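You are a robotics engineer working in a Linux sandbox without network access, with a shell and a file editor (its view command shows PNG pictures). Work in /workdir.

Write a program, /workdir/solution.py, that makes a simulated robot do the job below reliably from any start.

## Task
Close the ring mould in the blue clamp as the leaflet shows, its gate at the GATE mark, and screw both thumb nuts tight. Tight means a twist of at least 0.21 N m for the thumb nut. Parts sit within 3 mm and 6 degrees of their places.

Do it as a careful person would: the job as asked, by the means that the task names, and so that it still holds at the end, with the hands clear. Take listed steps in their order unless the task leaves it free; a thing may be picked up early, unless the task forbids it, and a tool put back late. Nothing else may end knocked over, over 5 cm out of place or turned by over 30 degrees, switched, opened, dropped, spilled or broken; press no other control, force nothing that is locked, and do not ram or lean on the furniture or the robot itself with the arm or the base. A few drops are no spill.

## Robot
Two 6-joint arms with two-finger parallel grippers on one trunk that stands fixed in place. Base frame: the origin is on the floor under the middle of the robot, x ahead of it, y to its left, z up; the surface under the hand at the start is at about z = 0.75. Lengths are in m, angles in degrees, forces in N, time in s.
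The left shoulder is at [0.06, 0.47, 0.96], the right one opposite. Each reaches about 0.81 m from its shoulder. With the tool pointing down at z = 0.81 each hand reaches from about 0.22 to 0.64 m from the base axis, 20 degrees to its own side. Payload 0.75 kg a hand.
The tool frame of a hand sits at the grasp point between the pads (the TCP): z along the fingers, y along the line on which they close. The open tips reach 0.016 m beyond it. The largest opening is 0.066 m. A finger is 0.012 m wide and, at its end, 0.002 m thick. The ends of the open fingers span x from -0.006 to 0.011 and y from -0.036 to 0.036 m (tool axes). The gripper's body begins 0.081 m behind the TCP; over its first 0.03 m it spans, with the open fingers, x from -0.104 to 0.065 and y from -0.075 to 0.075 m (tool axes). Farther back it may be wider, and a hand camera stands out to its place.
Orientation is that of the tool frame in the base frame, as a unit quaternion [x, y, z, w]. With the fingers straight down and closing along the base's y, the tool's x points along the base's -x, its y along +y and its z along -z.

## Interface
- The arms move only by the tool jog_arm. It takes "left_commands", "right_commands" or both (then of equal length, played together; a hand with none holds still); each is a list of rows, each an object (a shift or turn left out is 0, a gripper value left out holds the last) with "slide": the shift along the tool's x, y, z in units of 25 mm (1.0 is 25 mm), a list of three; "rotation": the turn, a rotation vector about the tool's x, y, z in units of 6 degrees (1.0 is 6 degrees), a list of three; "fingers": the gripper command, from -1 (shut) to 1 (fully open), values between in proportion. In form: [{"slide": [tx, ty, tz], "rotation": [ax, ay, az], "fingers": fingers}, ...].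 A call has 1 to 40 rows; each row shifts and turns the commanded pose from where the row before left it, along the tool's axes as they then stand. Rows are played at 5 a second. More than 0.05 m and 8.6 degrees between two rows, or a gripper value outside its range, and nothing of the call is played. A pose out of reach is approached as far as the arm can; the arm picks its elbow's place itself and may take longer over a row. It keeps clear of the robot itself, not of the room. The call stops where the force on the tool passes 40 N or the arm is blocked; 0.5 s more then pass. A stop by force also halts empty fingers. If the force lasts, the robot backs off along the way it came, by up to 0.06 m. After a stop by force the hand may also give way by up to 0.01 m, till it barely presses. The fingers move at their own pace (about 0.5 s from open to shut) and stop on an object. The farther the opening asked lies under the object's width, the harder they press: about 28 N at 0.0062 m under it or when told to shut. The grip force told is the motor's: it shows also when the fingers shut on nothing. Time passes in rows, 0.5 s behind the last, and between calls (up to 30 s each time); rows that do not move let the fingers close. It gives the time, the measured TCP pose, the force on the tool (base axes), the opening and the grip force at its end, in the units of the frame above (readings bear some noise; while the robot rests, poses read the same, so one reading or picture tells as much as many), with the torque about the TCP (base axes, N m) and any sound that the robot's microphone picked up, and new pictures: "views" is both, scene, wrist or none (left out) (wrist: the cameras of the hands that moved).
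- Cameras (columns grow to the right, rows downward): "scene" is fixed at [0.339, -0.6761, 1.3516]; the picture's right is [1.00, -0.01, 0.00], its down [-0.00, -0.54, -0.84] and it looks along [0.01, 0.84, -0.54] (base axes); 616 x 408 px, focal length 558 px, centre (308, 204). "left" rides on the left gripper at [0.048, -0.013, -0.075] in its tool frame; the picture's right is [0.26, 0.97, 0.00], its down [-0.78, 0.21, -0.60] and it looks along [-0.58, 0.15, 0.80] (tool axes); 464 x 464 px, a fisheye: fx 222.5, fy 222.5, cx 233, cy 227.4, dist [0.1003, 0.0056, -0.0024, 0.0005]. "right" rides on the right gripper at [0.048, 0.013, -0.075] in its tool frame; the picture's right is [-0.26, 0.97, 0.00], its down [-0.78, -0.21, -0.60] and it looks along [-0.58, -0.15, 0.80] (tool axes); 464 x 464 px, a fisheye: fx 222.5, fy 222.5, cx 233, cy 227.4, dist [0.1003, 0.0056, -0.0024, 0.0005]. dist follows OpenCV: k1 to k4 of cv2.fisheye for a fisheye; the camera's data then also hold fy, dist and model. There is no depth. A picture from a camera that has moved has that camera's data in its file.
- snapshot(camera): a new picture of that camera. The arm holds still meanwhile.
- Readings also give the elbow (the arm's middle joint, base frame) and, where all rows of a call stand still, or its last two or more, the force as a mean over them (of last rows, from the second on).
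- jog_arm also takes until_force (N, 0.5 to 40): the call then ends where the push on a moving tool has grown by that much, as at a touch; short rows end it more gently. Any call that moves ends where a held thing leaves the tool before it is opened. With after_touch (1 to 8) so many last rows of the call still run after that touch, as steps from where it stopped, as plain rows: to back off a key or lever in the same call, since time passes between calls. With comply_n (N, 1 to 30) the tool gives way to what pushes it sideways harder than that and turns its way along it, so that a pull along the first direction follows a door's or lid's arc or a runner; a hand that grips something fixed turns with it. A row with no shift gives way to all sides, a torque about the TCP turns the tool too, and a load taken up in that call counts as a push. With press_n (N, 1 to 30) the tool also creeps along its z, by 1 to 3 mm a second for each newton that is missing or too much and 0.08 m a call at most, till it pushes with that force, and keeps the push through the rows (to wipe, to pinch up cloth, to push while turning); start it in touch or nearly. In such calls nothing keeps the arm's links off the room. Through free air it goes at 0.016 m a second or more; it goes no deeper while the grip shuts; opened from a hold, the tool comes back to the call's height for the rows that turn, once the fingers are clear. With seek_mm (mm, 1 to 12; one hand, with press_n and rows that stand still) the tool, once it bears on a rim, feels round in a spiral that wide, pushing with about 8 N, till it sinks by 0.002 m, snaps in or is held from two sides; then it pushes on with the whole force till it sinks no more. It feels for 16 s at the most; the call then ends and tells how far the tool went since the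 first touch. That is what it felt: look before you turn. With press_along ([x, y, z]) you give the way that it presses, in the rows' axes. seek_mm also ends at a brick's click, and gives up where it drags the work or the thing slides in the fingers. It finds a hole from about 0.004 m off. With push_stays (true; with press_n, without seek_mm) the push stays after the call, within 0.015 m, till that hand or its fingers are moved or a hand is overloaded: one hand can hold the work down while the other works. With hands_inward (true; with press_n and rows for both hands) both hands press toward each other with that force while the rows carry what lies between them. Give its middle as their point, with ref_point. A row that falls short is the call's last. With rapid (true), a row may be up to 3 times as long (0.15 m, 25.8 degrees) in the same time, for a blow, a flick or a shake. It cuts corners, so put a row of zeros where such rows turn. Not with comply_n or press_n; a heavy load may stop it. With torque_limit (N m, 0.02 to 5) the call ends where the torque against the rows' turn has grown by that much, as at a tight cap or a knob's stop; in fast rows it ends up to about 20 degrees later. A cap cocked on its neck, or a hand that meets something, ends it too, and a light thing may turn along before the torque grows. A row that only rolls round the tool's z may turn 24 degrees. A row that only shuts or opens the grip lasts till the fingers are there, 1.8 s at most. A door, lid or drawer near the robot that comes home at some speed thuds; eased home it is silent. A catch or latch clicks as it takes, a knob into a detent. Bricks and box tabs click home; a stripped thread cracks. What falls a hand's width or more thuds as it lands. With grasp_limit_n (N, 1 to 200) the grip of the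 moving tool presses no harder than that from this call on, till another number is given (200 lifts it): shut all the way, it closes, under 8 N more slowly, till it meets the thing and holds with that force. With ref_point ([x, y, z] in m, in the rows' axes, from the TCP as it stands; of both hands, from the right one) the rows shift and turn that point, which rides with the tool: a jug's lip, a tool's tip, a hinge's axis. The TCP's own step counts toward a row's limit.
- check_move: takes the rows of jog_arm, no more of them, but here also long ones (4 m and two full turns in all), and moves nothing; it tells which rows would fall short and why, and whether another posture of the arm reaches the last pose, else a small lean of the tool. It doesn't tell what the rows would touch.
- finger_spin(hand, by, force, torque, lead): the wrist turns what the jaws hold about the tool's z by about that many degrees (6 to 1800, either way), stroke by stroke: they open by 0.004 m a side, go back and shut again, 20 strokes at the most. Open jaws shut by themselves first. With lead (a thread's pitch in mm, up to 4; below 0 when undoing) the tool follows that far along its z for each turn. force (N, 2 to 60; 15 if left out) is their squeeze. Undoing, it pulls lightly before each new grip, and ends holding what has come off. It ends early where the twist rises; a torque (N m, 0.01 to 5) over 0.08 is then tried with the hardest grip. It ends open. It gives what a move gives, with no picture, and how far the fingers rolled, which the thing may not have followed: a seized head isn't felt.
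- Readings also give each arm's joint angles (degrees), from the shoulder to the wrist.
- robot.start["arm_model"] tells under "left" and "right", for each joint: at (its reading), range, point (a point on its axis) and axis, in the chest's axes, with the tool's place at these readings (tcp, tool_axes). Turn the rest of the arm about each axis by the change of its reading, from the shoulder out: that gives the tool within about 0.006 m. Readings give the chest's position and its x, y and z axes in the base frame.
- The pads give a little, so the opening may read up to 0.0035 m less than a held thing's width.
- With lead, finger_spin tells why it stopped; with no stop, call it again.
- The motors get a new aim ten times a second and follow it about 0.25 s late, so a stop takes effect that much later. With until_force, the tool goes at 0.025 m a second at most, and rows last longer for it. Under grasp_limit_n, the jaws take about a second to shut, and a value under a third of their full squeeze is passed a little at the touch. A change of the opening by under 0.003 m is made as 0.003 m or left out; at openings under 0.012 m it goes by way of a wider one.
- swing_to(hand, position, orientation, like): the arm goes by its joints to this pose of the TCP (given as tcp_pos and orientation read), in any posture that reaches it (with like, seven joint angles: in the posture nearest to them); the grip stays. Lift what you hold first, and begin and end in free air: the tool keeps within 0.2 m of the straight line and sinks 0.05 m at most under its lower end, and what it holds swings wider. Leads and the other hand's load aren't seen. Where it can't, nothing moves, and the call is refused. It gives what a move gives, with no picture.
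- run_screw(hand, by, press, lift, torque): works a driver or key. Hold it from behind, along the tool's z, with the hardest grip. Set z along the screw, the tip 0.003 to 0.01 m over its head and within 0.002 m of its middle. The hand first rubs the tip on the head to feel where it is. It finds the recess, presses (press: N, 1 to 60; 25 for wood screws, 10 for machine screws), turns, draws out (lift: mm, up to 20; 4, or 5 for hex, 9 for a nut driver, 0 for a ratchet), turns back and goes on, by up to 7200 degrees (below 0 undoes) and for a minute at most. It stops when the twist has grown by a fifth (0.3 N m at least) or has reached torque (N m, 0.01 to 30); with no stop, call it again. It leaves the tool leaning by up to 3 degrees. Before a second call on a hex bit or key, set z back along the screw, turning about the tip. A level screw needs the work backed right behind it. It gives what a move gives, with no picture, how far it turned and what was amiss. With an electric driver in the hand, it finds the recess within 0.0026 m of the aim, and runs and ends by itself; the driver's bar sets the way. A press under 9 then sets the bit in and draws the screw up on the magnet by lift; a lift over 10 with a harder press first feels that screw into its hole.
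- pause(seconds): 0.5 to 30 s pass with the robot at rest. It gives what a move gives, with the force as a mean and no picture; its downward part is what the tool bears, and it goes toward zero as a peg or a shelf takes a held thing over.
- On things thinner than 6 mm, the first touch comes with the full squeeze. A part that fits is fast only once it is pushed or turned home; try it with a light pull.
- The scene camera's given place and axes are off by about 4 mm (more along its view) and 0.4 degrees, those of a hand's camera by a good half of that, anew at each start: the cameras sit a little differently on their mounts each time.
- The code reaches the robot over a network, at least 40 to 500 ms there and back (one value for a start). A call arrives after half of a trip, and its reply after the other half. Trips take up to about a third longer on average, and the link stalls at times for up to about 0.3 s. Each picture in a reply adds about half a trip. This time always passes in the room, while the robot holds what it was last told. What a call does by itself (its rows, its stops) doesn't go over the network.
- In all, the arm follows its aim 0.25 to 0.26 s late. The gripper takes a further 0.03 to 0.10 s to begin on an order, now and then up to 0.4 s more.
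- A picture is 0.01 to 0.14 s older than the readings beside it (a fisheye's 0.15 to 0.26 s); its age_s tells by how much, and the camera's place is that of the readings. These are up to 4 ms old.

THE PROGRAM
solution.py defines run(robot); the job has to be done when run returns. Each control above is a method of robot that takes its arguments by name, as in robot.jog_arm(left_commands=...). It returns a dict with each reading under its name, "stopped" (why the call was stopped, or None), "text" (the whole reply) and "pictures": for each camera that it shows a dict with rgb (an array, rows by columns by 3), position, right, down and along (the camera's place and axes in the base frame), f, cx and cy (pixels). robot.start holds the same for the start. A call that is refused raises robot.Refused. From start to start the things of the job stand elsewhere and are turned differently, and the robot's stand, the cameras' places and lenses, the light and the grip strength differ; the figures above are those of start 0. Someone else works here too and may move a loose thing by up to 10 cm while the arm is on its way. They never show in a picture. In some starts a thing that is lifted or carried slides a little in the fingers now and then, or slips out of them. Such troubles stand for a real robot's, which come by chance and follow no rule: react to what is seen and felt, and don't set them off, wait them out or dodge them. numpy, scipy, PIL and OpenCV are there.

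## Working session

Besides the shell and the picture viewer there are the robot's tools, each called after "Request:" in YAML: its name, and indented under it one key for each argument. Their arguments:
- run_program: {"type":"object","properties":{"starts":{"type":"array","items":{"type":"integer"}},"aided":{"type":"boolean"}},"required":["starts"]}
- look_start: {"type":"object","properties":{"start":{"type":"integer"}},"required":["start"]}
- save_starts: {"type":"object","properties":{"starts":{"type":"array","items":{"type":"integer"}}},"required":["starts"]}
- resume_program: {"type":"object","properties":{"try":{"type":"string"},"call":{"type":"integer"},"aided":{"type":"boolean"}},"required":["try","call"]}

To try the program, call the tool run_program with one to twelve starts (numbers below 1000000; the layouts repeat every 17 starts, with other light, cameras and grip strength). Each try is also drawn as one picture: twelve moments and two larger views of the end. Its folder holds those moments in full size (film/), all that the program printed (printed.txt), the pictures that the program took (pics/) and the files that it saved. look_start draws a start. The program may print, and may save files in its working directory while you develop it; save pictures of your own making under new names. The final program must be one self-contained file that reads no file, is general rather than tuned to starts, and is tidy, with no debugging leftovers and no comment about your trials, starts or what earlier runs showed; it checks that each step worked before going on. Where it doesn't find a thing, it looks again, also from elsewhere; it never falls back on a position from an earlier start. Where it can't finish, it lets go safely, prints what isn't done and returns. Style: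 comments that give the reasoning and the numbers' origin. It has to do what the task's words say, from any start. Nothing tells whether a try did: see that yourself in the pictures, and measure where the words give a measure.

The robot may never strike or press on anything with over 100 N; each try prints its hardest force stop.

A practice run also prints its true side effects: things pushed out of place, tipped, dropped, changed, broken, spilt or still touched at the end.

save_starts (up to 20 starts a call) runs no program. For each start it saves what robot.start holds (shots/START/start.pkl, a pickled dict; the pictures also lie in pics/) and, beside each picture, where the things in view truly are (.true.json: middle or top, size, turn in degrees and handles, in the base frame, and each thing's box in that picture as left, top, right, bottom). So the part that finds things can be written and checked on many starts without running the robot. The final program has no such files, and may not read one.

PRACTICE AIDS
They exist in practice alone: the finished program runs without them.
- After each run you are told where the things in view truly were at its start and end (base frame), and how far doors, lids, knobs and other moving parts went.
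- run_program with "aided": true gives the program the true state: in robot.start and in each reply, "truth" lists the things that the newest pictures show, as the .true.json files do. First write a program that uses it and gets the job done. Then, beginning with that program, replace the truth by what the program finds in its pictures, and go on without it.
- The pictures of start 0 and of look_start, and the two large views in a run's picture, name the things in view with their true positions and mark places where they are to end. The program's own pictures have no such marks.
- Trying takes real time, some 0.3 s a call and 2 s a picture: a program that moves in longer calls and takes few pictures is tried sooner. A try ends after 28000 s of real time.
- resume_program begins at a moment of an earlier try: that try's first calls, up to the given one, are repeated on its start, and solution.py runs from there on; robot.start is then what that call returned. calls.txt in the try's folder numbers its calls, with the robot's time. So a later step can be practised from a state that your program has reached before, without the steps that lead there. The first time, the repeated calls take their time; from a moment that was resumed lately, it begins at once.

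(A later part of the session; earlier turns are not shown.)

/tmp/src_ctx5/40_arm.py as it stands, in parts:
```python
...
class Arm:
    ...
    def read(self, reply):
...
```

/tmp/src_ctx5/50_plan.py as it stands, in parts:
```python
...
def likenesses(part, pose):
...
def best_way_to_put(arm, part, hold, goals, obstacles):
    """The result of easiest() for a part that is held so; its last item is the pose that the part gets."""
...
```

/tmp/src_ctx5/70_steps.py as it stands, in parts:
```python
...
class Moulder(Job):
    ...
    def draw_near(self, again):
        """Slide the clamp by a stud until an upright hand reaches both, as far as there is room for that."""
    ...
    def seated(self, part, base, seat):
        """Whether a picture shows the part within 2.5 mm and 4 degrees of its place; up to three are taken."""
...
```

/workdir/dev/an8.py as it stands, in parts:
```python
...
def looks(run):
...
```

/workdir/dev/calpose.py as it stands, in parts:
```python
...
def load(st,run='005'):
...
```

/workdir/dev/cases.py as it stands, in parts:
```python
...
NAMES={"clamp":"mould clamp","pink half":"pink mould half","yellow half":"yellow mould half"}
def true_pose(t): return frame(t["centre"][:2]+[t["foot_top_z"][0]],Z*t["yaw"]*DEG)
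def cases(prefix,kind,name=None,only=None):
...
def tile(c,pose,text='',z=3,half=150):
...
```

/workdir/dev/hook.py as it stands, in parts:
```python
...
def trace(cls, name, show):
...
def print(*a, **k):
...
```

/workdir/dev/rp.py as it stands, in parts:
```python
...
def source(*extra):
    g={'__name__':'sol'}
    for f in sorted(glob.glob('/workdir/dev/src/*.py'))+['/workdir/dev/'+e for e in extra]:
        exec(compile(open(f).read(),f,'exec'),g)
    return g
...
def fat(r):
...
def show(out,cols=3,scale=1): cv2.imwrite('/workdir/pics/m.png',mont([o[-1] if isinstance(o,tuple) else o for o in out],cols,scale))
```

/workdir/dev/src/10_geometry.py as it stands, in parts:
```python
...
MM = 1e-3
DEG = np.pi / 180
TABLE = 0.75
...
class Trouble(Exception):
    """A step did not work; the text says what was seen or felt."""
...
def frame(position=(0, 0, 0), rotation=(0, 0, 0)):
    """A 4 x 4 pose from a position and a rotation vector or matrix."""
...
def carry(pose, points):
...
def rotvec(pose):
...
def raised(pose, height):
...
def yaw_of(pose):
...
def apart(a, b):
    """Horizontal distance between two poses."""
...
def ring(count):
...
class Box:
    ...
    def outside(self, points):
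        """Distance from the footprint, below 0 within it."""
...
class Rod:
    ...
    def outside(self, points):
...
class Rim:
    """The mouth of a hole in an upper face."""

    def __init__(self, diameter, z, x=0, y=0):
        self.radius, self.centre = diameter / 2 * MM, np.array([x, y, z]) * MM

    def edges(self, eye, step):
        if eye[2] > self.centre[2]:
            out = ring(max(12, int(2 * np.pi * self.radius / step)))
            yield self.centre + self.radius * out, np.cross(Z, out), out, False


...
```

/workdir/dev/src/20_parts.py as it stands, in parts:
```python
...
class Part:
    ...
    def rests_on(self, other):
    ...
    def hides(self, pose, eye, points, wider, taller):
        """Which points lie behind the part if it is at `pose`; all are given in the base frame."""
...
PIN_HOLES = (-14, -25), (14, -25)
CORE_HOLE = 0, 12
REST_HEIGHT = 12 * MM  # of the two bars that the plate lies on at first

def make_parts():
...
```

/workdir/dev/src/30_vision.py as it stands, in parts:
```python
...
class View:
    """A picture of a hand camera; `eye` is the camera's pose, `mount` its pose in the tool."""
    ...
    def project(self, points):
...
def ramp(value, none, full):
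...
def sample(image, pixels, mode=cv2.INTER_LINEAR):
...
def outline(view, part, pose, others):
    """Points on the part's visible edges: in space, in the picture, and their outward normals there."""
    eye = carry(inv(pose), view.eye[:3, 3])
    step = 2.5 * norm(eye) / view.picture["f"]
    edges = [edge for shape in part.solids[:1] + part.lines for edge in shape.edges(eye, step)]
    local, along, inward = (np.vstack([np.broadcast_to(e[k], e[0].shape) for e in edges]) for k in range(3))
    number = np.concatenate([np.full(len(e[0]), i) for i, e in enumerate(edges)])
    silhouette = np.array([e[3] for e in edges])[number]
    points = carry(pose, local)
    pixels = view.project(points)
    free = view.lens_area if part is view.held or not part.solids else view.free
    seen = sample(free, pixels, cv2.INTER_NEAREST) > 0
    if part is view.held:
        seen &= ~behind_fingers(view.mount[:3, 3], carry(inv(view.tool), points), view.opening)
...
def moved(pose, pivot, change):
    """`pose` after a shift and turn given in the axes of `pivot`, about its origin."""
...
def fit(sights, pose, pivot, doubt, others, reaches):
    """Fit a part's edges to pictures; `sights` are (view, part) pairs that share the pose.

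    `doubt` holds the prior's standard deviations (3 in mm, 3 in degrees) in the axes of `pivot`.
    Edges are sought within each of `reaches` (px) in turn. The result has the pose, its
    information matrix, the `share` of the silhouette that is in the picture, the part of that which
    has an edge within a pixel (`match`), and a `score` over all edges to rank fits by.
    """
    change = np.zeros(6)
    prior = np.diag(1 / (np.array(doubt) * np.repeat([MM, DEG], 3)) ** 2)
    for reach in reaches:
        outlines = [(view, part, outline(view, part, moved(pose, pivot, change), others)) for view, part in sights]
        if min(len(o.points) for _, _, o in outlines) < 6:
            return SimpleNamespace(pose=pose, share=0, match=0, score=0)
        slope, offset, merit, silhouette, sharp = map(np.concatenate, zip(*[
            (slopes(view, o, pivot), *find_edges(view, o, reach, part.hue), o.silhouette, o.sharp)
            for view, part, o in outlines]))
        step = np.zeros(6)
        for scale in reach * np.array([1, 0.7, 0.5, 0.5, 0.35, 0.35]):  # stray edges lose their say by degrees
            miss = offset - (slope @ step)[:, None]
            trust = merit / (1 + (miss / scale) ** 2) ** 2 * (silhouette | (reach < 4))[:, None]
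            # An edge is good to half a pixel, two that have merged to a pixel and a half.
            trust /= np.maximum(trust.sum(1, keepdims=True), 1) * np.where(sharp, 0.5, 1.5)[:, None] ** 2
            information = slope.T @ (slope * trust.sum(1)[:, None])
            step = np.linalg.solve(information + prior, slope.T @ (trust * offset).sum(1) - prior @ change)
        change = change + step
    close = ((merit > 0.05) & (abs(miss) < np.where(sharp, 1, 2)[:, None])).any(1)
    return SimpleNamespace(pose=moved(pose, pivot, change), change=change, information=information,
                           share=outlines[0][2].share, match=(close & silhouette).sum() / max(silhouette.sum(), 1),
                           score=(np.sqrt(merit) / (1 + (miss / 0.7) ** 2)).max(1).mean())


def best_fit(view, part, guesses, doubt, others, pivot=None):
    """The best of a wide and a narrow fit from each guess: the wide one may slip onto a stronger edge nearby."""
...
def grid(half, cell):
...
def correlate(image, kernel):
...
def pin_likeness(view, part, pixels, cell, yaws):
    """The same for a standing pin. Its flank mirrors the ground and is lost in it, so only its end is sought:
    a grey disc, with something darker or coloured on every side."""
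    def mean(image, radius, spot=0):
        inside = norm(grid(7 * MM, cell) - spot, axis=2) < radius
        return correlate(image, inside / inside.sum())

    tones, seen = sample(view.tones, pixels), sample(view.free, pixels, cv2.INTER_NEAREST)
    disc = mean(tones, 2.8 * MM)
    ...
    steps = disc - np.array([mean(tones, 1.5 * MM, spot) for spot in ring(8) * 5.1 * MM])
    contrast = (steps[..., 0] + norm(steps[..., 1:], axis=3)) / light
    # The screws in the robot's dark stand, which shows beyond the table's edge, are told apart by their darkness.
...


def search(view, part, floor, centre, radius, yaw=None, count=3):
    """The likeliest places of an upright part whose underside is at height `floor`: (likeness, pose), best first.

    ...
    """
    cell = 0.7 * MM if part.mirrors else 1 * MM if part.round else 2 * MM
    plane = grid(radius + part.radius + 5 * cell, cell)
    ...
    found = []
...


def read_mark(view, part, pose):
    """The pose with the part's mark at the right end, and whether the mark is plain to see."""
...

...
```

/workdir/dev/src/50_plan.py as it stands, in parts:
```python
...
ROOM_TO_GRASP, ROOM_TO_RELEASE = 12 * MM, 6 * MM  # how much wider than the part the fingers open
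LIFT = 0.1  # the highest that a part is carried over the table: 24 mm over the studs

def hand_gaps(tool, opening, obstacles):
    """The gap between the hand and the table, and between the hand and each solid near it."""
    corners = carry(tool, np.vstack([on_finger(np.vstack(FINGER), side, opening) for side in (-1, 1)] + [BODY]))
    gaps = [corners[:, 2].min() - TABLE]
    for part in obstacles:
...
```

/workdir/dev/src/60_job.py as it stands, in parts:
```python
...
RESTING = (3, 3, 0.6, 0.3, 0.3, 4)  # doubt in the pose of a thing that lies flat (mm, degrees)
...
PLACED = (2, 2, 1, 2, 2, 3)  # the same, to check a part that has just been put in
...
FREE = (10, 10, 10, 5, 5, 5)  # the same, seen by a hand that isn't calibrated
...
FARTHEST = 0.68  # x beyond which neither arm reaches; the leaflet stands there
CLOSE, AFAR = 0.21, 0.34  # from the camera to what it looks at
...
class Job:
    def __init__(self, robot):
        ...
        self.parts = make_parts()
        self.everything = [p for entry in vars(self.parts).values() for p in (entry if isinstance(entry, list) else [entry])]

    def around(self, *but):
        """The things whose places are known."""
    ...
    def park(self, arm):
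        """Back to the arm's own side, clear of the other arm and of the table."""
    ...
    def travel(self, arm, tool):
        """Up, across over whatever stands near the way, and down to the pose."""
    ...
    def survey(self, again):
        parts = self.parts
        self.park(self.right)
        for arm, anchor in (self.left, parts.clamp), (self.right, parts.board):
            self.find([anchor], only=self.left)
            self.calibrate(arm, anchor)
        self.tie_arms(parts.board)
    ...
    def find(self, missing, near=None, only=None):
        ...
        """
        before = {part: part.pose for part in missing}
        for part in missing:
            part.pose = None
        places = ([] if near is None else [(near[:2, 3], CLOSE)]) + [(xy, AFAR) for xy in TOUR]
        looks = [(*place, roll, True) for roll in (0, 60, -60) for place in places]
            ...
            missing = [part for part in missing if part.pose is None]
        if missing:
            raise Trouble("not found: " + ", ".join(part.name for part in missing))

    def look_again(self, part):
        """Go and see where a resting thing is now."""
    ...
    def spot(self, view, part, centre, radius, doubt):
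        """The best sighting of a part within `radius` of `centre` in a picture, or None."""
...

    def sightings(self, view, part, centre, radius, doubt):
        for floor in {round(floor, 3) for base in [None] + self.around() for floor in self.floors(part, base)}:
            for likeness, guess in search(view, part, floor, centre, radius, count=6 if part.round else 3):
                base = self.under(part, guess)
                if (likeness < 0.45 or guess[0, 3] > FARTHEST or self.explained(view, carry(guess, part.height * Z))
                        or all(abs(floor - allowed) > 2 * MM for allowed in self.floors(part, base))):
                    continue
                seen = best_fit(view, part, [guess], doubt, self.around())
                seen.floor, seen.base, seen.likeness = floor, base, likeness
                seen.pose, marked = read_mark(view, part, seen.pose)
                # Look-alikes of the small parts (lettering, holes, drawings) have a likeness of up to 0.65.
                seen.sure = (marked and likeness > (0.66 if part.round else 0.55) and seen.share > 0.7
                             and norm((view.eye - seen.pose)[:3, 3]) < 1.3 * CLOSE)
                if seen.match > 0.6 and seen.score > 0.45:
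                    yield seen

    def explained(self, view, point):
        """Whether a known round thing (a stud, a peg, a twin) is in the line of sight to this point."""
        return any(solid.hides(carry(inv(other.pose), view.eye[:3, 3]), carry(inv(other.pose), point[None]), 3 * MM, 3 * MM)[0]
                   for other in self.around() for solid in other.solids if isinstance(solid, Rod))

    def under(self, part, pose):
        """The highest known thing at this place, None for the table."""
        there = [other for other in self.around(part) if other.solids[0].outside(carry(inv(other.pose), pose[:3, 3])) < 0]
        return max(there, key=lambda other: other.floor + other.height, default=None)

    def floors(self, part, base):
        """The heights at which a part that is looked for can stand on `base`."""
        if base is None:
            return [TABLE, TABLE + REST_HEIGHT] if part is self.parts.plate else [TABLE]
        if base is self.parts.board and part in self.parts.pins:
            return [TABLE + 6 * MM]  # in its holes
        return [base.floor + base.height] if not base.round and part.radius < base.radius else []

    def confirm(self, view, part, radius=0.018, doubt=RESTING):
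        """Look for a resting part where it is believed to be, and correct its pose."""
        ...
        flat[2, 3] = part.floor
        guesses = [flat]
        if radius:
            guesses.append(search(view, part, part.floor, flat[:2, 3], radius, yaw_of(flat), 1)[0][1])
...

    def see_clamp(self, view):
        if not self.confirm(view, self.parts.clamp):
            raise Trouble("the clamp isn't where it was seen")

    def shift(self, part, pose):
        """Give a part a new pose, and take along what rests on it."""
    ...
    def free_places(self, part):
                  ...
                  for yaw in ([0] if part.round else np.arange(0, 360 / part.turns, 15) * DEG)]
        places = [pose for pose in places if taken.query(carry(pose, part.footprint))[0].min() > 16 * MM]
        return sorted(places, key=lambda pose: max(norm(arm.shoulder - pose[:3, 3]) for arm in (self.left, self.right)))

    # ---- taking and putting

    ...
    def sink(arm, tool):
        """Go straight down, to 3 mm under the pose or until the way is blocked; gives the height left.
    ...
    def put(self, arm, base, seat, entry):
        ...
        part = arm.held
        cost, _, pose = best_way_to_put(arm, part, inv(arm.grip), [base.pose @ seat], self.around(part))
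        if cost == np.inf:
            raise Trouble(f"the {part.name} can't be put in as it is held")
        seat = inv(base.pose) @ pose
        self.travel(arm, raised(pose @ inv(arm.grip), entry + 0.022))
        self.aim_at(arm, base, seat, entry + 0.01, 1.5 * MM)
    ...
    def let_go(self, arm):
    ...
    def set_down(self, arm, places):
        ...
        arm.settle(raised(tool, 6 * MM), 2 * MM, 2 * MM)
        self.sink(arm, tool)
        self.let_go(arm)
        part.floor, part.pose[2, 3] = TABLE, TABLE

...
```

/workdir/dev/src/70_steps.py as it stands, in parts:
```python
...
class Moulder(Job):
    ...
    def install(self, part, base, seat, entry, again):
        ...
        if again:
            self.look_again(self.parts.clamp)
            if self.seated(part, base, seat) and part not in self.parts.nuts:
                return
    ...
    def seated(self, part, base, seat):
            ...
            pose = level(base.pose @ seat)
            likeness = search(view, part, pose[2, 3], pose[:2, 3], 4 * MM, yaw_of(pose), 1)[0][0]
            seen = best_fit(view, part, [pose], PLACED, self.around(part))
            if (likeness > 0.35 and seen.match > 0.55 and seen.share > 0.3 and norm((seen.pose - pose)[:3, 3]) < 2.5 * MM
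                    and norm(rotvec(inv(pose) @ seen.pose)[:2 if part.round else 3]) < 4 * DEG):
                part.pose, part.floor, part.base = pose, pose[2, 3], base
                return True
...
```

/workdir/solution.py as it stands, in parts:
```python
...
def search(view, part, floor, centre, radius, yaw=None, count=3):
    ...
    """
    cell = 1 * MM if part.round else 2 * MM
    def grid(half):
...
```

```bash
cd /workdir/dev; python3 - <<'E'
def sub(f,a,b):
    s=open('src/'+f).read();assert s.count(a)==1,(f,a,s.count(a));open('src/'+f,'w').write(s.replace(a,b))
sub('30_vision.py','''    edges = [edge for shape in part.solids[:1] + part.lines for edge in shape.edges(eye, step)]
''','''    shapes = [PIN_END] if part.mirrors and part is not view.held else part.solids[:1] + part.lines
    edges = [edge for shape in shapes for edge in shape.edges(eye, step)]
''')
sub('10_geometry.py','''    """The mouth of a hole in an upper face."""

    def __init__(self, diameter, z, x=0, y=0):
        self.radius, self.centre = diameter / 2 * MM, np.array([x, y, z]) * MM
''','''    """A level circle: the mouth of a hole in an upper face, or the end of a pin."""

    def __init__(self, diameter, z, x=0, y=0, hole=True):
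        self.radius, self.centre, self.hole = diameter / 2 * MM, np.array([x, y, z]) * MM, hole
''')
sub('10_geometry.py','np.cross(Z, out), out, False','np.cross(Z, out), out if self.hole else -out, not self.hole')
sub('20_parts.py','''REST_HEIGHT =''','''PIN_END = Rim(7, 20, hole=False)  # as far as its chamfer shines
REST_HEIGHT =''')
E
cat > b7.py <<'E'
from cases import *
S=pickle.load(open('/tmp/pinset.pkl','rb'));pin=make_parts().pins[0]
C=[]
for run,n,r,side,tool,mount,op,held,keep in S:
    if held or n<50: continue
    view=View(fat(r)['pictures'][side],tool,mount,op)
    for kind,P in keep:
        px=view.project(P[:3,3][None]+[0,0,.02])[0]
        if not (20<px[0]<440 and 20<px[1]<390) or not cv2.erode(view.free,np.ones((25,25),np.uint8))[int(px[1]),int(px[0])]: continue
        if norm((view.eye-P)[:3,3])>0.26: continue
        like,pose=search(view,pin,P[2,3],P[:2,3],9*MM,None,1)[0];C.append((run,n,kind,view,pose,like,P))
for dia,z in (6.4,20),(7,20),(7,19.5),(7.5,19.5):
    g['PIN_END']=Rim(dia,z,hole=False);R={}
    for run,n,kind,view,pose,like,P in C:
        f=best_fit(view,pin,[pose],(3,3,.1,.1,.1,4),());R.setdefault(kind,[]).append([f.match,f.score,apart(f.pose,pose)/MM,like])
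    print(dia,z)
    for k,v in R.items(): print(' ',k,*np.percentile(v,[0,5,50,95],axis=0).T)
E
time python3 b7.py
```

```text
6.4 20
  board [0.53 0.6  0.92 1.  ] [0.47 0.56 0.7  0.87] [0.08 0.17 0.41 1.14] [0.88 0.89 0.91 0.95]
  pink [0.43 0.58 0.92 1.  ] [0.45 0.53 0.7  0.85] [0.03 0.14 0.53 1.58] [0.87 0.9  0.91 0.93]
  table [0.58 0.75 0.92 1.  ] [0.55 0.59 0.68 0.8 ] [0.02 0.12 0.53 1.14] [0.84 0.86 0.89 0.91]
7 20
  board [0.58 0.58 0.83 1.  ] [0.56 0.56 0.69 0.82] [0.1  0.17 0.71 1.13] [0.88 0.89 0.91 0.95]
  pink [0.6  0.7  0.92 1.  ] [0.53 0.62 0.75 0.91] [0.05 0.17 0.59 1.22] [0.87 0.9  0.91 0.93]
  table [0.67 0.67 0.83 1.  ] [0.5  0.57 0.68 0.77] [0.15 0.51 1.02 1.45] [0.84 0.86 0.89 0.91]
7 19.5
  board [0.58 0.66 0.83 1.  ] [0.55 0.56 0.68 0.84] [0.21 0.27 0.78 1.46] [0.88 0.89 0.91 0.95]
  pink [0.6  0.69 0.92 1.  ] [0.52 0.62 0.74 0.91] [0.05 0.22 0.75 1.39] [0.87 0.9  0.91 0.93]
  table [0.58 0.67 0.83 1.  ] [0.5  0.57 0.69 0.78] [0.07 0.57 1.07 1.5 ] [0.84 0.86 0.89 0.91]
7.5 19.5
  board [0.5  0.58 0.83 1.  ] [0.48 0.52 0.72 0.85] [0.19 0.32 1.01 1.86] [0.88 0.89 0.91 0.95]
  pink [0.67 0.75 0.97 1.  ] [0.56 0.63 0.79 0.91] [0.11 0.24 0.87 1.64] [0.87 0.9  0.91 0.93]
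  table [0.75 0.75 0.83 1.  ] [0.54 0.57 0.66 0.75] [0.3  0.59 1.18 1.84] [0.84 0.86 0.89 0.91]
real	0m15.827s
user	0m15.168s
sys	0m0.817s
```

```bash
cd /workdir/dev; cat > b8.py <<'E'
from cases import *
S=pickle.load(open('/tmp/pinset.pkl','rb'));parts=make_parts();pin=parts.pins[0]
C=[]
for run,n,r,side,tool,mount,op,held,keep in S:
    if held or n<50: continue
    view=View(fat(r)['pictures'][side],tool,mount,op)
    for kind,P in keep:
        if kind=='table': continue
        px=view.project(P[:3,3][None]+[0,0,.02])[0]
        if not (20<px[0]<440 and 20<px[1]<390) or not cv2.erode(view.free,np.ones((25,25),np.uint8))[int(px[1]),int(px[0])]: continue
        if norm((view.eye-P)[:3,3])>0.2: continue
        like,pose=search(view,pin,P[2,3],P[:2,3],9*MM,None,1)[0]
        base=parts.board if kind=='board' else parts.pink
        t=[t for t in r['truth'] if t['name']==NAMES.get(base.name,base.name)]
        if not t: continue
        B=true_pose(t[0]);guess=frame(pose[:3,3]-P[:3,3])@B
        f=best_fit(view,base,[guess],(3,3,.1,.1,.1,2),())
        if f.match<0.7: continue
        holes=[(0,-45),(-40,-45)] if kind=='board' else PIN_HOLES
        H=min((carry(f.pose,np.array([*h,0])*MM) for h in holes),key=lambda p:norm((p-pose[:3,3])[:2]))
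        u=(H-view.eye[:3,3])*[1,1,0];u/=norm(u);C.append((kind,view,pose,H,np.array([u,np.cross(Z,u)])))
def rep(name,fn):
    for k in 'board','pink':
        e=np.array([A@(fn(view,pose)[:3,3]-H) for kind,view,pose,H,A in C if kind==k])/MM
        print(name,k,len(e),e.mean(0),e.std(0),abs(e).max(0),end=' | ')
    print()
rep('filter',lambda v,p:p)
for dia,z in (6,20),(6.4,20),(7,20),(7.5,19.5):
    g['PIN_END']=Rim(dia,z,hole=False);rep(f'{dia},{z}',lambda v,p:best_fit(v,pin,[p],(3,3,.1,.1,.1,4),()).pose)
pin.mirrors=False;rep('old',lambda v,p:best_fit(v,pin,[p],(3,3,.1,.1,.1,4),()).pose)
E
time python3 b8.py
```

```text
filter board 21 [-1.27 -0.16] [0.62 0.32] [2.15 0.79] | filter pink 84 [-0.41  0.1 ] [0.63 0.39] [2.84 0.91] | 
6,20 board 21 [-0.89  0.05] [0.94 0.41] [2.35 1.09] | 6,20 pink 84 [0.15 0.12] [0.7  0.43] [2.63 1.07] | 
6.4,20 board 21 [-1.06  0.1 ] [0.64 0.48] [1.92 1.  ] | 6.4,20 pink 84 [-0.01  0.28] [0.69 0.4 ] [2.22 1.16] | 
7,20 board 21 [-0.85 -0.02] [0.64 0.39] [1.91 0.87] | 7,20 pink 84 [-0.25  0.32] [0.51 0.36] [1.63 1.2 ] | 
7.5,19.5 board 21 [-0.61 -0.12] [0.48 0.39] [2.26 1.12] | 7.5,19.5 pink 84 [-0.14  0.32] [0.38 0.41] [1.42 1.26] | 
old board 21 [-1.07 -0.17] [0.85 0.42] [2.57 0.93] | old pink 84 [0.09 0.26] [0.69 0.39] [2.62 1.04] | 
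real	0m15.715s
user	0m15.072s
sys	0m0.804s
```

```bash
cd /workdir/dev; python3 - <<'E'
def sub(f,a,b):
    s=open('src/'+f).read();assert s.count(a)==1,(f,a,s.count(a));open('src/'+f,'w').write(s.replace(a,b))
def cut(f,a,b,new):
    s=open('src/'+f).read();i=s.index(a);j=s.index(b,i);open('src/'+f,'w').write(s[:i]+new+s[j:])
sub('20_parts.py','Rim(7, 20, hole=False)','Rim(7.3, 19.6, hole=False)')
V='30_vision.py'
sub(V,'''    return SimpleNamespace(pose=moved(pose, pivot, change), change=change, information=information,
''','''    return SimpleNamespace(pose=moved(pose, pivot, change), information=information,
                           spread=np.sqrt(np.trace(inv(information + prior)[:2, :2])),
''')
sub(V,'pose=pose, share=0, match=0, score=0)','pose=pose, spread=np.inf, share=0, match=0, score=0)')
sub(V,'''    information matrix, the `share` of the silhouette that is in the picture, the part of that which
    has an edge within a pixel (`match`), and a `score` over all edges to rank fits by.''','''    information matrix, the `spread` left in its place, the `share` of the silhouette that is in the picture,
    the part of that which has an edge within a pixel (`match`), and a `score` over all edges to rank fits by.''')
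sub(V,'''def read_mark(''','''def locate(view, part, pose, radius, doubt, others):
    """The fit of a resting part at `pose`, or failing that within `radius` of it; None if it isn't seen."""
    found = best_fit(view, part, [pose], doubt, others)
    if part.mirrors or radius and found.match < 0.85:
        likeness, guess = search(view, part, pose[2, 3], pose[:2, 3], radius, yaw_of(pose), 1)[0]
        other = best_fit(view, part, [guess], doubt, others)
        if part.mirrors:
            return other if likeness > 0.3 else None
        # A box that is mostly hidden would fit anywhere along the one edge that shows.
        if other.score > found.score and (part.round or other.spread < 0.3 * MM):
            found = other
    return found if found.match > 0.6 and found.score > 0.4 and found.share > 0.25 else None


def read_mark(''')
J='60_job.py'
cut(J,'        guesses = [flat]\n','    def see_clamp','''        found = locate(view, part, flat, radius, doubt, self.around())
        if found:
            self.shift(part, found.pose)
        return bool(found)

''')
E
cat > b9.py <<'E'
from cases import *
T=[];k=0;D={}
for c in cases('035','confirm'):
    if c.part.name=='clamp' and c.result and c.n%4: continue
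    old=c.part.pose.copy();r=c.job.confirm(c.view,c.part,*c.args);k+=1
    t=min(c.truth,key=lambda t:norm(t['centre'][:2]-old[:2,3])) if c.truth else None
    d=norm(t['centre'][:2]-old[:2,3])/MM if t else -1
    if r: D.setdefault(c.part.name,[]).append(apart(old,c.part.pose)/MM)
    if not r or apart(old,c.part.pose)>5*MM:
        f=best_fit(c.view,c.part,[c.part.pose],RESTING,c.job.around())
        print(c.run,c.n,c.part.name,'old',c.result,'new',r,f'off truth {d:.0f} moved {apart(old,c.part.pose)/MM:.0f} m {f.match:.2f} s {f.score:.2f} sh {f.share:.2f}',c.args[:1])
        if not r and d<12: T.append(tile(c,f.pose,f'{f.match:.2f}',3,150))
print(k);[print(n,len(v),np.percentile(v,[50,90,100])) for n,v in D.items()]
T and show(T[:8],4)
E
time python3 b9.py
```

```text
19 43 fittings board old True new True off truth 12 moved 16 m 0.93 s 0.91 sh 0.92 [0.05]
19 46 fittings board old True new True off truth 8 moved 16 m 0.96 s 0.95 sh 0.87 [0.05]
20 45 fittings board old True new True off truth 11 moved 14 m 0.96 s 0.95 sh 0.92 [0.05]
20 48 fittings board old True new True off truth 21 moved 14 m 1.00 s 0.97 sh 0.88 [0.05]
20 230 pink half old False new False off truth 6 moved 0 m 0.00 s 0.00 sh 0.00 [0]
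21 49 fittings board old True new True off truth 7 moved 8 m 0.92 s 0.83 sh 0.93 [0.05]
21 52 fittings board old True new True off truth 2 moved 9 m 1.00 s 0.96 sh 0.89 [0.05]
22 45 fittings board old True new True off truth 3 moved 16 m 0.88 s 0.80 sh 0.97 [0.05]
22 48 fittings board old True new True off truth 14 moved 16 m 1.00 s 0.98 sh 0.91 [0.05]
23 43 fittings board old True new True off truth 13 moved 20 m 0.96 s 0.93 sh 0.88 [0.05]
23 46 fittings board old True new True off truth 14 moved 20 m 1.00 s 0.98 sh 0.90 [0.05]
23 250 pink half old False new False off truth 5 moved 0 m 0.00 s 0.00 sh 0.00 [0]
23 253 pink half old True new False off truth 5 moved 0 m 0.00 s 0.00 sh 0.00 [0]
24 45 fittings board old True new True off truth 9 moved 10 m 0.92 s 0.83 sh 0.94 [0.05]
24 48 fittings board old True new True off truth 4 moved 10 m 0.99 s 0.97 sh 0.92 [0.05]
24 211 pink half old False new False off truth 3 moved 0 m 0.00 s 0.00 sh 0.00 [0]
24 213 pink half old False new False off truth 3 moved 0 m 0.00 s 0.00 sh 0.00 [0]
24 272 clamp old True new False off truth 38 moved 0 m 0.42 s 0.39 sh 0.69 []
24 280 clamp old False new False off truth 53 moved 0 m 0.12 s 0.13 sh 0.67 []
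24 305 clamp old False new False off truth 53 moved 0 m 0.39 s 0.33 sh 1.00 [0.04]
25 45 fittings board old True new True off truth 3 moved 8 m 0.95 s 0.90 sh 1.00 [0.05]
25 48 fittings board old True new True off truth 5 moved 8 m 0.99 s 0.96 sh 0.87 [0.05]
26 45 fittings board old True new True off truth 7 moved 17 m 0.94 s 0.82 sh 0.99 [0.05]
26 48 fittings board old True new True off truth 13 moved 17 m 1.00 s 0.95 sh 0.79 [0.05]
26 255 locating pin old False new False off truth 100 moved 0 m 0.58 s 0.17 sh 1.00 [0.018]
26 276 locating pin old False new False off truth 117 moved 0 m 0.58 s 0.26 sh 1.00 [0.018]
26 297 locating pin old False new False off truth 132 moved 0 m 0.58 s 0.29 sh 1.00 [0.018]
26 318 locating pin old False new False off truth 143 moved 0 m 0.58 s 0.25 sh 1.00 [0.018]
28 43 fittings board old True new True off truth 5 moved 7 m 0.99 s 0.93 sh 0.93 [0.05]
28 46 fittings board old True new True off truth 3 moved 7 m 1.00 s 0.96 sh 0.96 [0.05]
28 365 spacer old False new False off truth 3 moved 0 m 1.00 s 0.40 sh 1.00 [0.006]
441
fittings board 26 [ 8.56 16.67 19.66]
pink half 90 [0.3  0.77 1.42]
clamp 129 [0.39 1.05 3.22]
locating pin 56 [1.03 2.11 3.31]
brass core 16 [0.47 1.9  4.36]
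yellow half 14 [0.23 0.73 0.85]
pressure plate 30 [0.35 1.23 1.9 ]
spacer 29 [0.49 1.28 3.42]
thumb nut 38 [0.44 1.23 2.21]
real	0m38.955s
user	0m38.895s
sys	0m0.188s
```

```bash
cd /workdir; grep -A42 "===== 5" runs/035_start21/dev.log | grep -v "fit search" | cut -c1-140 | tail -24; python3 dev/tr.py 035_start21 416 420 core; grep -B1 -A14 "settle False" runs/035_start28/dev.log | head -0
```

```text
[414] line l err [ 0.13 -0.84  0.68 -0.32 -0.09 -0.05] F None bias [ 0.27 -0.48  0.3  -0.73  0.04  0.34]
[415] line l err [-0.71  1.73 -6.3   0.06  0.02  0.1 ] F None bias [ 0.27 -0.48  0.94 -0.72 -0.45  0.29]
[416] line l err [ 0.06 -0.94  3.39 -0.18 -0.07  0.04] F None bias [ 0.27 -0.55  0.84 -0.7  -0.35  0.26]
[417] line l err [-0.33 -0.71  2.89 -0.3  -0.02  0.01] F None bias [ 0.21 -0.67  1.01 -0.72 -0.4   0.22]
[417] settle False [-0.32 -0.79  2.9 ]
[419] fingers 0.0 -> 16.5
[420] line l err [ 0.53 -1.54  7.51 -0.36 -0.29  0.03] F None bias [ 0.21 -0.87  0.81 -0.62 -0.19  0.16]
[420] PRINT Trouble: the brass core can't be put in as it is held
[422] line l err [ 0.13 -3.08  5.81 -0.67 -0.04  0.31] F None bias [ 0.21 -0.71 -0.15 -0.65  0.17 -0.11]
[427] line l err [-0.6  -0.43 -2.07 -0.07 -0.02 -0.23] F None bias [ 0.11 -0.34 -0.12 -0.21  0.13  0.07]
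[428]   fit brass core share 0.84 match 0.93 score 0.80 [-1.58  0.16  1.58  0.14 -1.34  0.  ]
[429] line l err [-0.38 -0.09 -0.71 -0.26 -0.12 -0.22] F None bias [ 0.14 -0.37  0.05 -0.29 -0.14  0.24]
[429] settle True [-0.34 -0.21 -0.7 ]
[430] line l err [ 0.15  1.83 -1.19  0.45  0.07  0.28] F [0. 0. 0.] bias [ 0.14 -0.37  0.05 -0.29 -0.14  0.24]
[431] line l err [-0.85  0.6  -0.8   0.24  0.27  0.09] F [0. 0. 0.] bias [ 0.14 -0.37  0.05 -0.29 -0.14  0.24]
[432] line l err [-0.47  2.45 -2.59  0.61  0.15  0.13] F [0. 0. 0.] bias [ 0.14 -0.37  0.05 -0.29 -0.14  0.24]
[433] line l err [-0.56  1.42 -1.7   0.44  0.15 -0.04] F [-0. -0. -2.] bias [ 0.14 -0.37  0.05 -0.29 -0.14  0.24]
[434] line l err [-0.76  1.63 -3.09  0.48 -0.02 -0.11] F [0. 0. 0.] bias [ 0.14 -0.37  0.05 -0.29 -0.14  0.24]
[435] line l err [-0.79  1.92 -2.89  0.54  0.25 -0.17] F [-0. -0. -2.] bias [ 0.14 -0.37  0.05 -0.29 -0.14  0.24]
[435] sink left 1.02
[437] fingers 24.0 -> 24.4
[438] line l err [-0.29  0.51 -0.32  0.04 -0.15  0.02] F None bias [ 0.14 -0.42  0.18 -0.17 -0.24  0.15]
[439] line l err [ 0.42 -1.1   1.48 -0.1   0.06 -0.03] F None bias [ 0.14 -0.38 -0.07 -0.26 -0.07  0.22]
[441]   fit clamp share 1.00 match 0.99 score 0.90 [ 0.56 -0.78  0.04 -0.14 -0.01 -0.05]
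416 847 l 2 [ 241 -155  789] 30.5 [ 1 -2  1] [ 243 -155  772]y-102t0 
417 848 l 2 [ 242 -156  789] 30.5 [ 1 -6 -2] [ 243 -155  772]y-102t0 
418 849 l 1 [ 242 -155  788] 30.5 [ 3 -5  0] [ 243 -155  772]y-102t0 
419 851 l 2 [ 242 -155  788] 16.5 [ 0 -2  1] [ 244 -154  772]y-102t0 
420 853 l 7 [ 241 -153  805] 16.5 [ 0 -4 -3] [ 243 -152  789]y-102t1 
```

```bash
cd /workdir/dev; cat > b3.py <<'E'
from cases import *
import re
out=pickle.load(open('/workdir/runs/036_start0/trunk.pkl','rb'))
P=[];K=[]
for y,z,lean,roll,poses,text in out:
    m=re.search(r'fall short: row (\d+)',text)
    if m and 'body' in text and z<0.8: P.append(frame([0.003,0,0])@poses[int(m[1])-1]);K.append((y,lean,roll))
for pts in ([(0,60,-120),(0,-60,-120),(0,0,-200)],[(0,60,-120),(0,-60,-120),(0,0,-200),(60,0,-150)],[(0,55,-130),(0,-55,-130),(50,0,-170),(-25,0,-170)]):
    r=np.array([carry(p,np.array(pts)*MM)[:,0].min() for p in P])/MM;o=r.argsort();print(r[o].round().astype(int),[K[i] for i in o[-4:]])
E
python3 b3.py
```

```text
[170 172 174 175 175 176 176 177 177 179 179 179 179 179 179 180 180 181 181 182 183 183 183 185 185 185 186 186 186 186 187 188 188 190 191 191 192 192 192 194 194 195 195 197 197 198 200 200 202
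 205 227 239 259] [(0.0, 40, 60), (0.0, 40, 210), (0.2, 40, 210), (0.0, 40, 240)]
[133 145 146 148 153 154 160 161 162 165 168 169 170 170 172 174 175 175 176 176 177 177 179 179 179 179 179 180 180 180 181 181 182 183 183 183 183 185 186 186 186 188 188 190 191 192 192 194 195
 200 227 239 259] [(0.2, 0, 240), (0.0, 40, 210), (0.2, 40, 210), (0.0, 40, 240)]
[140 153 155 155 155 156 159 165 167 170 170 171 173 175 176 178 178 178 179 180 180 180 180 181 181 182 182 182 183 183 184 185 185 185 185 185 185 186 188 188 190 190 190 192 192 192 194 194 194
 197 227 230 242] [(0.2, 0, 270), (0.0, 40, 210), (0.2, 40, 210), (0.0, 40, 240)]
```

```bash
cd /workdir/dev; cat > ed.py <<'E'
def sub(f,a,b):
    f='/workdir/dev/src/'+f;s=open(f).read();assert s.count(a)==1,(f,a,s.count(a));open(f,'w').write(s.replace(a,b))
def cut(f,a,b,new):
    f='/workdir/dev/src/'+f;s=open(f).read();assert s.count(a)==1,(a,s.count(a));i=s.index(a);j=s.index(b,i) if b else len(s);open(f,'w').write(s[:i]+new+s[j:])
G,P,V,A,PL,J,S='10_geometry.py 20_parts.py 30_vision.py 40_arm.py 50_plan.py 60_job.py 70_steps.py'.split()
E
python3 - <<'E'
from ed import *
sub(V,'found.match > 0.6 and found.score > 0.4 and found.share > 0.25','found.match > 0.6 and found.match * found.score > 0.24 and found.share > 0.25')
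sub(PL,'''LIFT = 0.1 ''','''# The robot won't bring these points of the hand (rail ends, wrist) nearer to its trunk than this x; found with check_move.
BULK, TRUNK = np.array([(0, -60, -120), (0, 60, -120), (0, 0, -200)]) * MM, 0.197
LIFT = 0.1 ''')
sub(PL,'''    """The gap between the hand and the table, and between the hand and each solid near it."""''','''    """The gaps between the hand and the table, the trunk and each solid near it."""''')
sub(PL,'gaps = [corners[:, 2].min() - TABLE]','gaps = [corners[:, 2].min() - TABLE, carry(tool, BULK)[:, 0].min() - TRUNK]')
sub(J,'''        parts = self.parts
        self.park(self.right)
''','''        parts = self.parts
        for part in self.everything:
            part.pose = part.base = None
        self.park(self.right)
''')
sub(J,'''        before = {part: part.pose for part in missing}
        for part in missing:
            part.pose = None
''','')
cut(J,'''            for part in missing:
                seen = self.spot''','''        if missing:
            raise''','''            for part in list(missing):
                seen = self.spot(view, part, centre, 0.7 * distance, RESTING if arm.calibrated else FREE)
                if seen and seen.sure:
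                    if part.pose is None:
                        part.pose = seen.pose
                    self.shift(part, min(likenesses(part, seen.pose), key=lambda pose: norm(pose - part.pose)))
                    part.floor, part.base = seen.floor, seen.base
                    missing.remove(part)
                elif seen and planned:
                    looks.insert(0, (seen.pose[:2, 3], CLOSE, roll, False))
''')
cut(J,'    def sightings(','    def floors','''    def sightings(self, view, part, centre, radius, doubt):
        # A load hides over half of a part's colour and outline.
        allowance = 2.5 if any(other.rests_on(part) for other in self.around()) and part is not self.parts.board else 1
        for floor in {round(floor, 3) for base in [None] + self.around() for floor in self.floors(part, base)}:
            for likeness, guess in search(view, part, floor, centre, radius, count=6 if part.round else 3):
                likeness, base = likeness * allowance, self.under(part, guess)
                if (likeness < 0.45 or guess[0, 3] > FARTHEST or part.round and self.explained(view, part, guess)
                        or all(abs(floor - allowed) > 2 * MM for allowed in self.floors(part, base))):
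                    continue
                seen = best_fit(view, part, [guess], doubt, self.around())
                seen.floor, seen.base, seen.likeness = floor, base, likeness
                seen.pose, marked = read_mark(view, part, seen.pose)
                # Look-alikes of the small parts (lettering, holes, drawings) have a likeness of up to 0.65.
                seen.sure = (marked and likeness > (0.66 if part.round else 0.55) and seen.share > 0.7
                             and norm((view.eye - seen.pose)[:3, 3]) < 1.3 * CLOSE)
                if part.mirrors or seen.match > 0.6 and seen.score > 0.45:
                    yield seen

    def explained(self, view, part, pose):
        """Whether another round thing (a stud, a peg, a twin) is in the line of sight to the part's upper face."""
        eye = view.eye[:3, 3]
        beyond = eye + 1.5 * (carry(pose, part.height * Z)[None] - eye)
        return any(solid.hides(carry(inv(other.pose), eye), carry(inv(other.pose), beyond), 2 * MM, 2 * MM)[0]
                   for other in self.around(part) for solid in other.solids if isinstance(solid, Rod))

    def under(self, part, pose):
        """The highest known thing at this place, None for the table."""
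        there = [other for other in self.around(part)
                 if not other.rests_on(part) and other.solids[0].outside(carry(inv(other.pose), pose[:3, 3])) < 0]
        return max(there, key=lambda other: other.floor + other.height, default=None)

''')
sub(J,'''        if base is self.parts.board and part in self.parts.pins:
            return [TABLE + 6 * MM]  # in its holes
''','''        if part in self.parts.pins:
            return [TABLE + 6 * MM] if base is self.parts.board else []  # in its holes
''')
sub(J,'''        if not self.confirm(view, self.parts.clamp):
            raise Trouble("the clamp isn't where it was seen")
''','''        """Correct the clamp's pose, unless what is held hides all but a few centimetres of its outline."""
        clamp = self.parts.clamp
        if not self.confirm(view, clamp) and outline(view, clamp, clamp.pose, self.around()).silhouette.sum() > 30:
            raise Trouble("the clamp isn't where it was seen")
''')
cut(J,'        places = [pose for pose in places if taken','    # ---- taking','''        rated = []
        for pose in places:
            room = taken.query(carry(pose, part.footprint))[0].min()
            if room > 16 * MM and all(apart(pose, other) > 0.04 for other in self.no_good):
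                reach = max(norm(arm.shoulder - pose[:3, 3]) for arm in (self.left, self.right))
                rated.append((reach - min(room, 0.04), pose))
        return [pose for _, pose in sorted(rated, key=lambda entry: entry[0])]

''')
sub(J,'''if isinstance(entry, list) else [entry])]
''','''if isinstance(entry, list) else [entry])]
        self.no_good = []  # places where a part couldn't be set down
''')
sub(J,'''        cost, _, pose = best_way_to_put(arm, part, inv(arm.grip), [base.pose @ seat], self.around(part))
''','''        # Where the fingers would touch first, the part can be let go to drop the last bit.
        cost, _, pose = best_way_to_put(arm, part, inv(arm.grip), [raised(base.pose @ seat, 2.5 * MM)], self.around(part))
''')
sub(J,'''        seat = inv(base.pose) @ pose
        self.travel(arm, raised(pose @ inv(arm.grip), entry + 0.022))''','''        seat = inv(base.pose) @ raised(pose, -2.5 * MM)
        self.travel(arm, raised(pose @ inv(arm.grip), entry + 0.02))''')
sub(J,'''        self.sink(arm, tool)
        self.let_go(arm)
''','''        if self.sink(arm, tool) > 4 * MM:
            self.no_good.append(pose)
            raise Trouble(f"the {part.name} doesn't get down to the table")
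        self.let_go(arm)
''')
sub(S,'''            self.look_again(self.parts.clamp)
            if self.seated(part, base, seat) and''','''            self.draw_near(again)
            if self.seated(part, base, seat) and''')
cut(S,'''            likeness = search(view, part, pose[2, 3]''','''                part.pose, part.floor''','''            likeness = search(view, part, pose[2, 3], pose[:2, 3], 4 * MM, yaw_of(pose), 1)[0][0]
            seen = locate(view, part, pose, 4 * MM, PLACED, self.around(part))
            if (likeness > 0.35 and seen and norm((seen.pose - pose)[:3, 3]) < 2.5 * MM
                    and norm(rotvec(inv(pose) @ seen.pose)[:2 if part.round else 3]) < 4 * DEG):
''')
E
cat > b10.py <<'E'
from cases import *
T=[];k=0;bad=0
for c in cases('035','spot'):
    if c.run in '27 26' and c.n>270: continue
    r=c.job.spot(c.view,c.part,*c.args);k+=1
    d=min([norm(t['centre'][:2]-r.pose[:2,3])/MM for t in c.truth],default=999) if r else None
    old=c.result and c.result[0];new=r and r.sure
    if bool(old)!=bool(new) or r and d>25:
        print(c.run,c.n,c.part.name,'old',old,'new',new,r and f'off {d:.0f} like {r.likeness:.2f} m {r.match:.2f} s {r.score:.2f} {r.pose[:3,3]}')
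print(k)
E
time python3 b10.py
```

```text
23 3 clamp old False new False off 31 like 0.76 m 1.00 s 0.93 [0.42 0.19 0.75]
23 48 locating pin old True new True off 85 like 0.89 m 0.75 s 0.61 [0.23 0.02 0.75]Traceback (most recent call last):
    m, n = a.shape[-2:]
    ^^^^
ValueError: not enough values to unpack (expected 2, got 0)

During handling of the above exception, another exception occurred:

Traceback (most recent call last):
  File "/workdir/dev/b10.py", line 5, in <module>
    r=c.job.spot(c.view,c.part,*c.args);k+=1
  File "/workdir/dev/src/60_job.py", line 186, in spot
    return max(self.sightings(view, part, centre, radius, doubt), key=lambda seen: seen.likeness * seen.score, default=None)
  File "/workdir/dev/src/60_job.py", line 197, in sightings
    seen = best_fit(view, part, [guess], doubt, self.around())
  File "/workdir/dev/src/30_vision.py", line 170, in best_fit
    return max((fit([(view, part)], pose, pose if pivot is None else pivot, doubt, others, reaches)
  File "/workdir/dev/src/30_vision.py", line 170, in <genexpr>
    return max((fit([(view, part)], pose, pose if pivot is None else pivot, doubt, others, reaches)
                ~~~^^^^^^^^^^^^^^^^^^^^^^^^^^^^^^^^^^^^^^^^^^^^^^^^^^^^^^^^^^^^^^^^^^^^^^^^^^^^^^^^
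  File "/workdir/dev/src/30_vision.py", line 146, in fit
    outlines = [(view, part, outline(view, part, moved(pose, pivot, change), others)) for view, part in sights]
                             ~~~~~~~^^^^^^^^^^^^^^^^^^^^^^^^^^^^^^^^^^^^^^^^^^^^^^^^
  File "/workdir/dev/src/30_vision.py", line 87, in outline
    its_pose = pose @ inv(part.pose) @ other.pose if other.rests_on(part) else other.pose
                      ~~~^^^^^^^^^^^
numpy.linalg.LinAlgError: 0-dimensional array given. Array must be at least two-dimensional

real	3m45.213s
user	3m44.721s
sys	0m0.760s
```

```bash
cd /workdir/dev; python3 - <<'E'
from ed import *
cut(V,'''    def mean(image, radius, spot=0):''','''    contrast = (steps''','''    def mean(image, radius):
        inside = norm(grid(radius, cell), axis=2) < radius
        return correlate(image, inside / inside.sum())

    tones, seen = sample(view.tones, pixels), sample(view.free, pixels, cv2.INTER_NEAREST)
    disc, patch = mean(tones, 2.8 * MM), mean(tones, 1.5 * MM)
    light = np.maximum(disc[..., 0], 0.1)
    steps = disc - np.array([np.roll(patch, cells, (0, 1)) for cells in np.round(ring(8)[:, :2] * 5.2 * MM / cell).astype(int)])
''')
sub(V,'cell = 0.7 * MM if part.mirrors else 1 * MM if','cell = 1 * MM if')
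E
python3 b4.py; cat > b11.py <<'E'
from cases import *
T=[]
for c in cases('035_start23','spot','locating',{(23,48)}):
    for s in c.job.sightings(c.view,c.part,*c.args):
        print(s.likeness,s.score,s.pose[:3,3]);T.append(tile(c,s.pose,'',4,150))
    break
show(T,4)
E
time python3 b11.py
```

```text
board 60
[[ 0.89  0.9   0.92  0.95  0.95]
 [ 0.   -0.   -0.    0.   -0.  ]
 [ 1.    1.41  3.61  5.67  6.71]]
pink 122
[[ 0.9   0.91  0.92  0.93  0.94]
 [ 0.    0.   -0.    0.    0.88]
 [ 1.17  2.24  3.61  6.28  6.71]]
table 80
[[ 0.86  0.86  0.88  0.9   0.91]
 [-0.   -0.   -0.    0.    0.  ]
 [ 1.    1.41  3.61  3.67  4.47]]
0.8875255 0.6124724427893492 [0.23 0.02 0.75]
0.9357207 0.6956636381299784 [0.31 0.01 0.76]
0.9320457 0.5249072403918117 [0.33 0.05 0.76]
0.67326784 0.2139511917419793 [0.32 0.07 0.76]
0.6604943 0.36604727315557195 [ 0.39 -0.08  0.76]
0.6275666 0.20407762836272988 [ 0.28 -0.04  0.76]
real	0m0.646s
user	0m0.749s
sys	0m0.060s
```

View /workdir/pics/m.png

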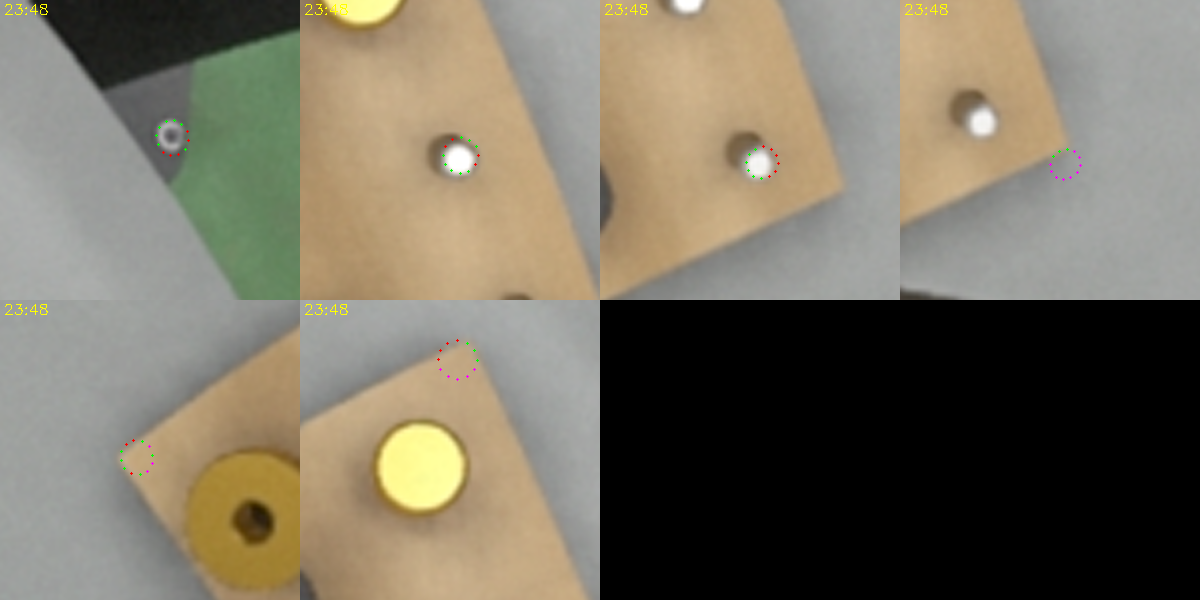

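```bash
cd /workdir/dev; python3 - <<'E'
from ed import *
cut(V,'''    tones, seen = sample(view.tones, pixels), sample(view.free''','''def search(''','''    def whiteness(tones):
        return tones[..., 0] - norm(tones[..., 1:], axis=2)

    tones, seen = sample(view.tones, pixels), sample(view.free, pixels, cv2.INTER_NEAREST)
    disc, patch = mean(tones, 2.8 * MM), whiteness(mean(tones, 1.5 * MM))
    white = np.maximum(np.minimum(whiteness(disc), patch), 0.1)
    around = np.array([np.roll(patch, cells, (0, 1)) for cells in np.round(ring(8)[:, :2] * 5.2 * MM / cell).astype(int)])
    worst, usual = 1 - around.max(0) / white, 1 - around.mean(0) / white
    # The screws in the robot's dark stand, which shows beyond the table's edge, are told apart by their darkness.
    plain = (white > 0.75) & (white > 0.86 * disc[..., 0]) & (mean(tones[..., 0], 7 * MM) > 0.6) & (mean(seen, 6 * MM) > 0.95)
    # The faintest pins stand out by 0.16 on the whole, and by 0.07 on their worst side.
    yield plain * ramp(worst, 0.01, 0.07) * (0.7 * ramp(usual, 0, 0.2) + 0.3 * usual)


''')
sub(J,'key=lambda seen: seen.likeness * seen.score, default=None)','default=None,\n                   key=lambda seen: seen.likeness * (1 if part.mirrors else seen.score))')
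s=open('b8.py').read();s=s[:s.index("for dia,z")]+'''
for dia,z,re in (7.3,19.6,(3,2,2)),(6.8,19.8,(3,3)),(7.3,19.6,(3,3)),(6.8,19.8,(3.9,3.9)),(7.3,19.6,(3.9,3.9)):
    g['PIN_END']=Rim(dia,z,hole=False);rep(f'{dia},{z},{re}',lambda v,p:fit([(v,pin)],p,p,(3,3,.1,.1,.1,4),(),re).pose)
''';open('b8.py','w').write(s)
E
python3 b4.py;python3 b11.py;python3 b8.py
```

```text
board 60
[[ 0.85  0.86  0.88  0.92  0.92]
 [ 0.   -0.   -0.    0.   -0.  ]
 [ 1.    1.41  3.61  5.67  6.71]]
pink 122
[[ 0.86  0.87  0.88  0.9   0.91]
 [ 0.    0.   -0.   -0.    0.81]
 [ 1.17  2.24  3.61  6.19  6.71]]
table 80
[[ 0.78  0.78  0.82  0.83  0.84]
 [-0.   -0.   -0.    0.    0.  ]
 [ 1.    1.37  3.61  4.24  4.34]]
0.80310386 0.5720526643756649 [0.23 0.02 0.75]
0.90759814 0.6956636381299784 [0.31 0.01 0.76]
0.9040415 0.5249072403918117 [0.33 0.05 0.76]
filter board 22 [-1.54 -0.19] [0.9  0.43] [3.4  1.16] | filter pink 84 [-0.46  0.16] [0.75 0.44] [3.05 1.09] | 
7.3,19.6,(3, 2, 2) board 22 [-0.71 -0.17] [0.55 0.31] [2.28 0.81] | 7.3,19.6,(3, 2, 2) pink 84 [-0.12  0.32] [0.42 0.4 ] [1.32 1.24] | 
6.8,19.8,(3, 3) board 22 [-0.76 -0.  ] [0.63 0.32] [2.23 0.62] | 6.8,19.8,(3, 3) pink 84 [-0.04  0.31] [0.48 0.37] [1.35 1.02] | 
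7.3,19.6,(3, 3) board 22 [-0.7  -0.15] [0.53 0.3 ] [2.25 0.84] | 7.3,19.6,(3, 3) pink 84 [-0.12  0.31] [0.38 0.38] [1.31 1.21] | 
6.8,19.8,(3.9, 3.9) board 22 [-0.72 -0.01] [0.52 0.28] [2.19 0.46] | 6.8,19.8,(3.9, 3.9) pink 84 [-0.01  0.26] [0.43 0.35] [1.28 1.12] | 
7.3,19.6,(3.9, 3.9) board 22 [-0.68 -0.06] [0.52 0.32] [2.22 0.82] | 7.3,19.6,(3.9, 3.9) pink 84 [-0.11  0.29] [0.38 0.37] [1.35 1.17] | 
```

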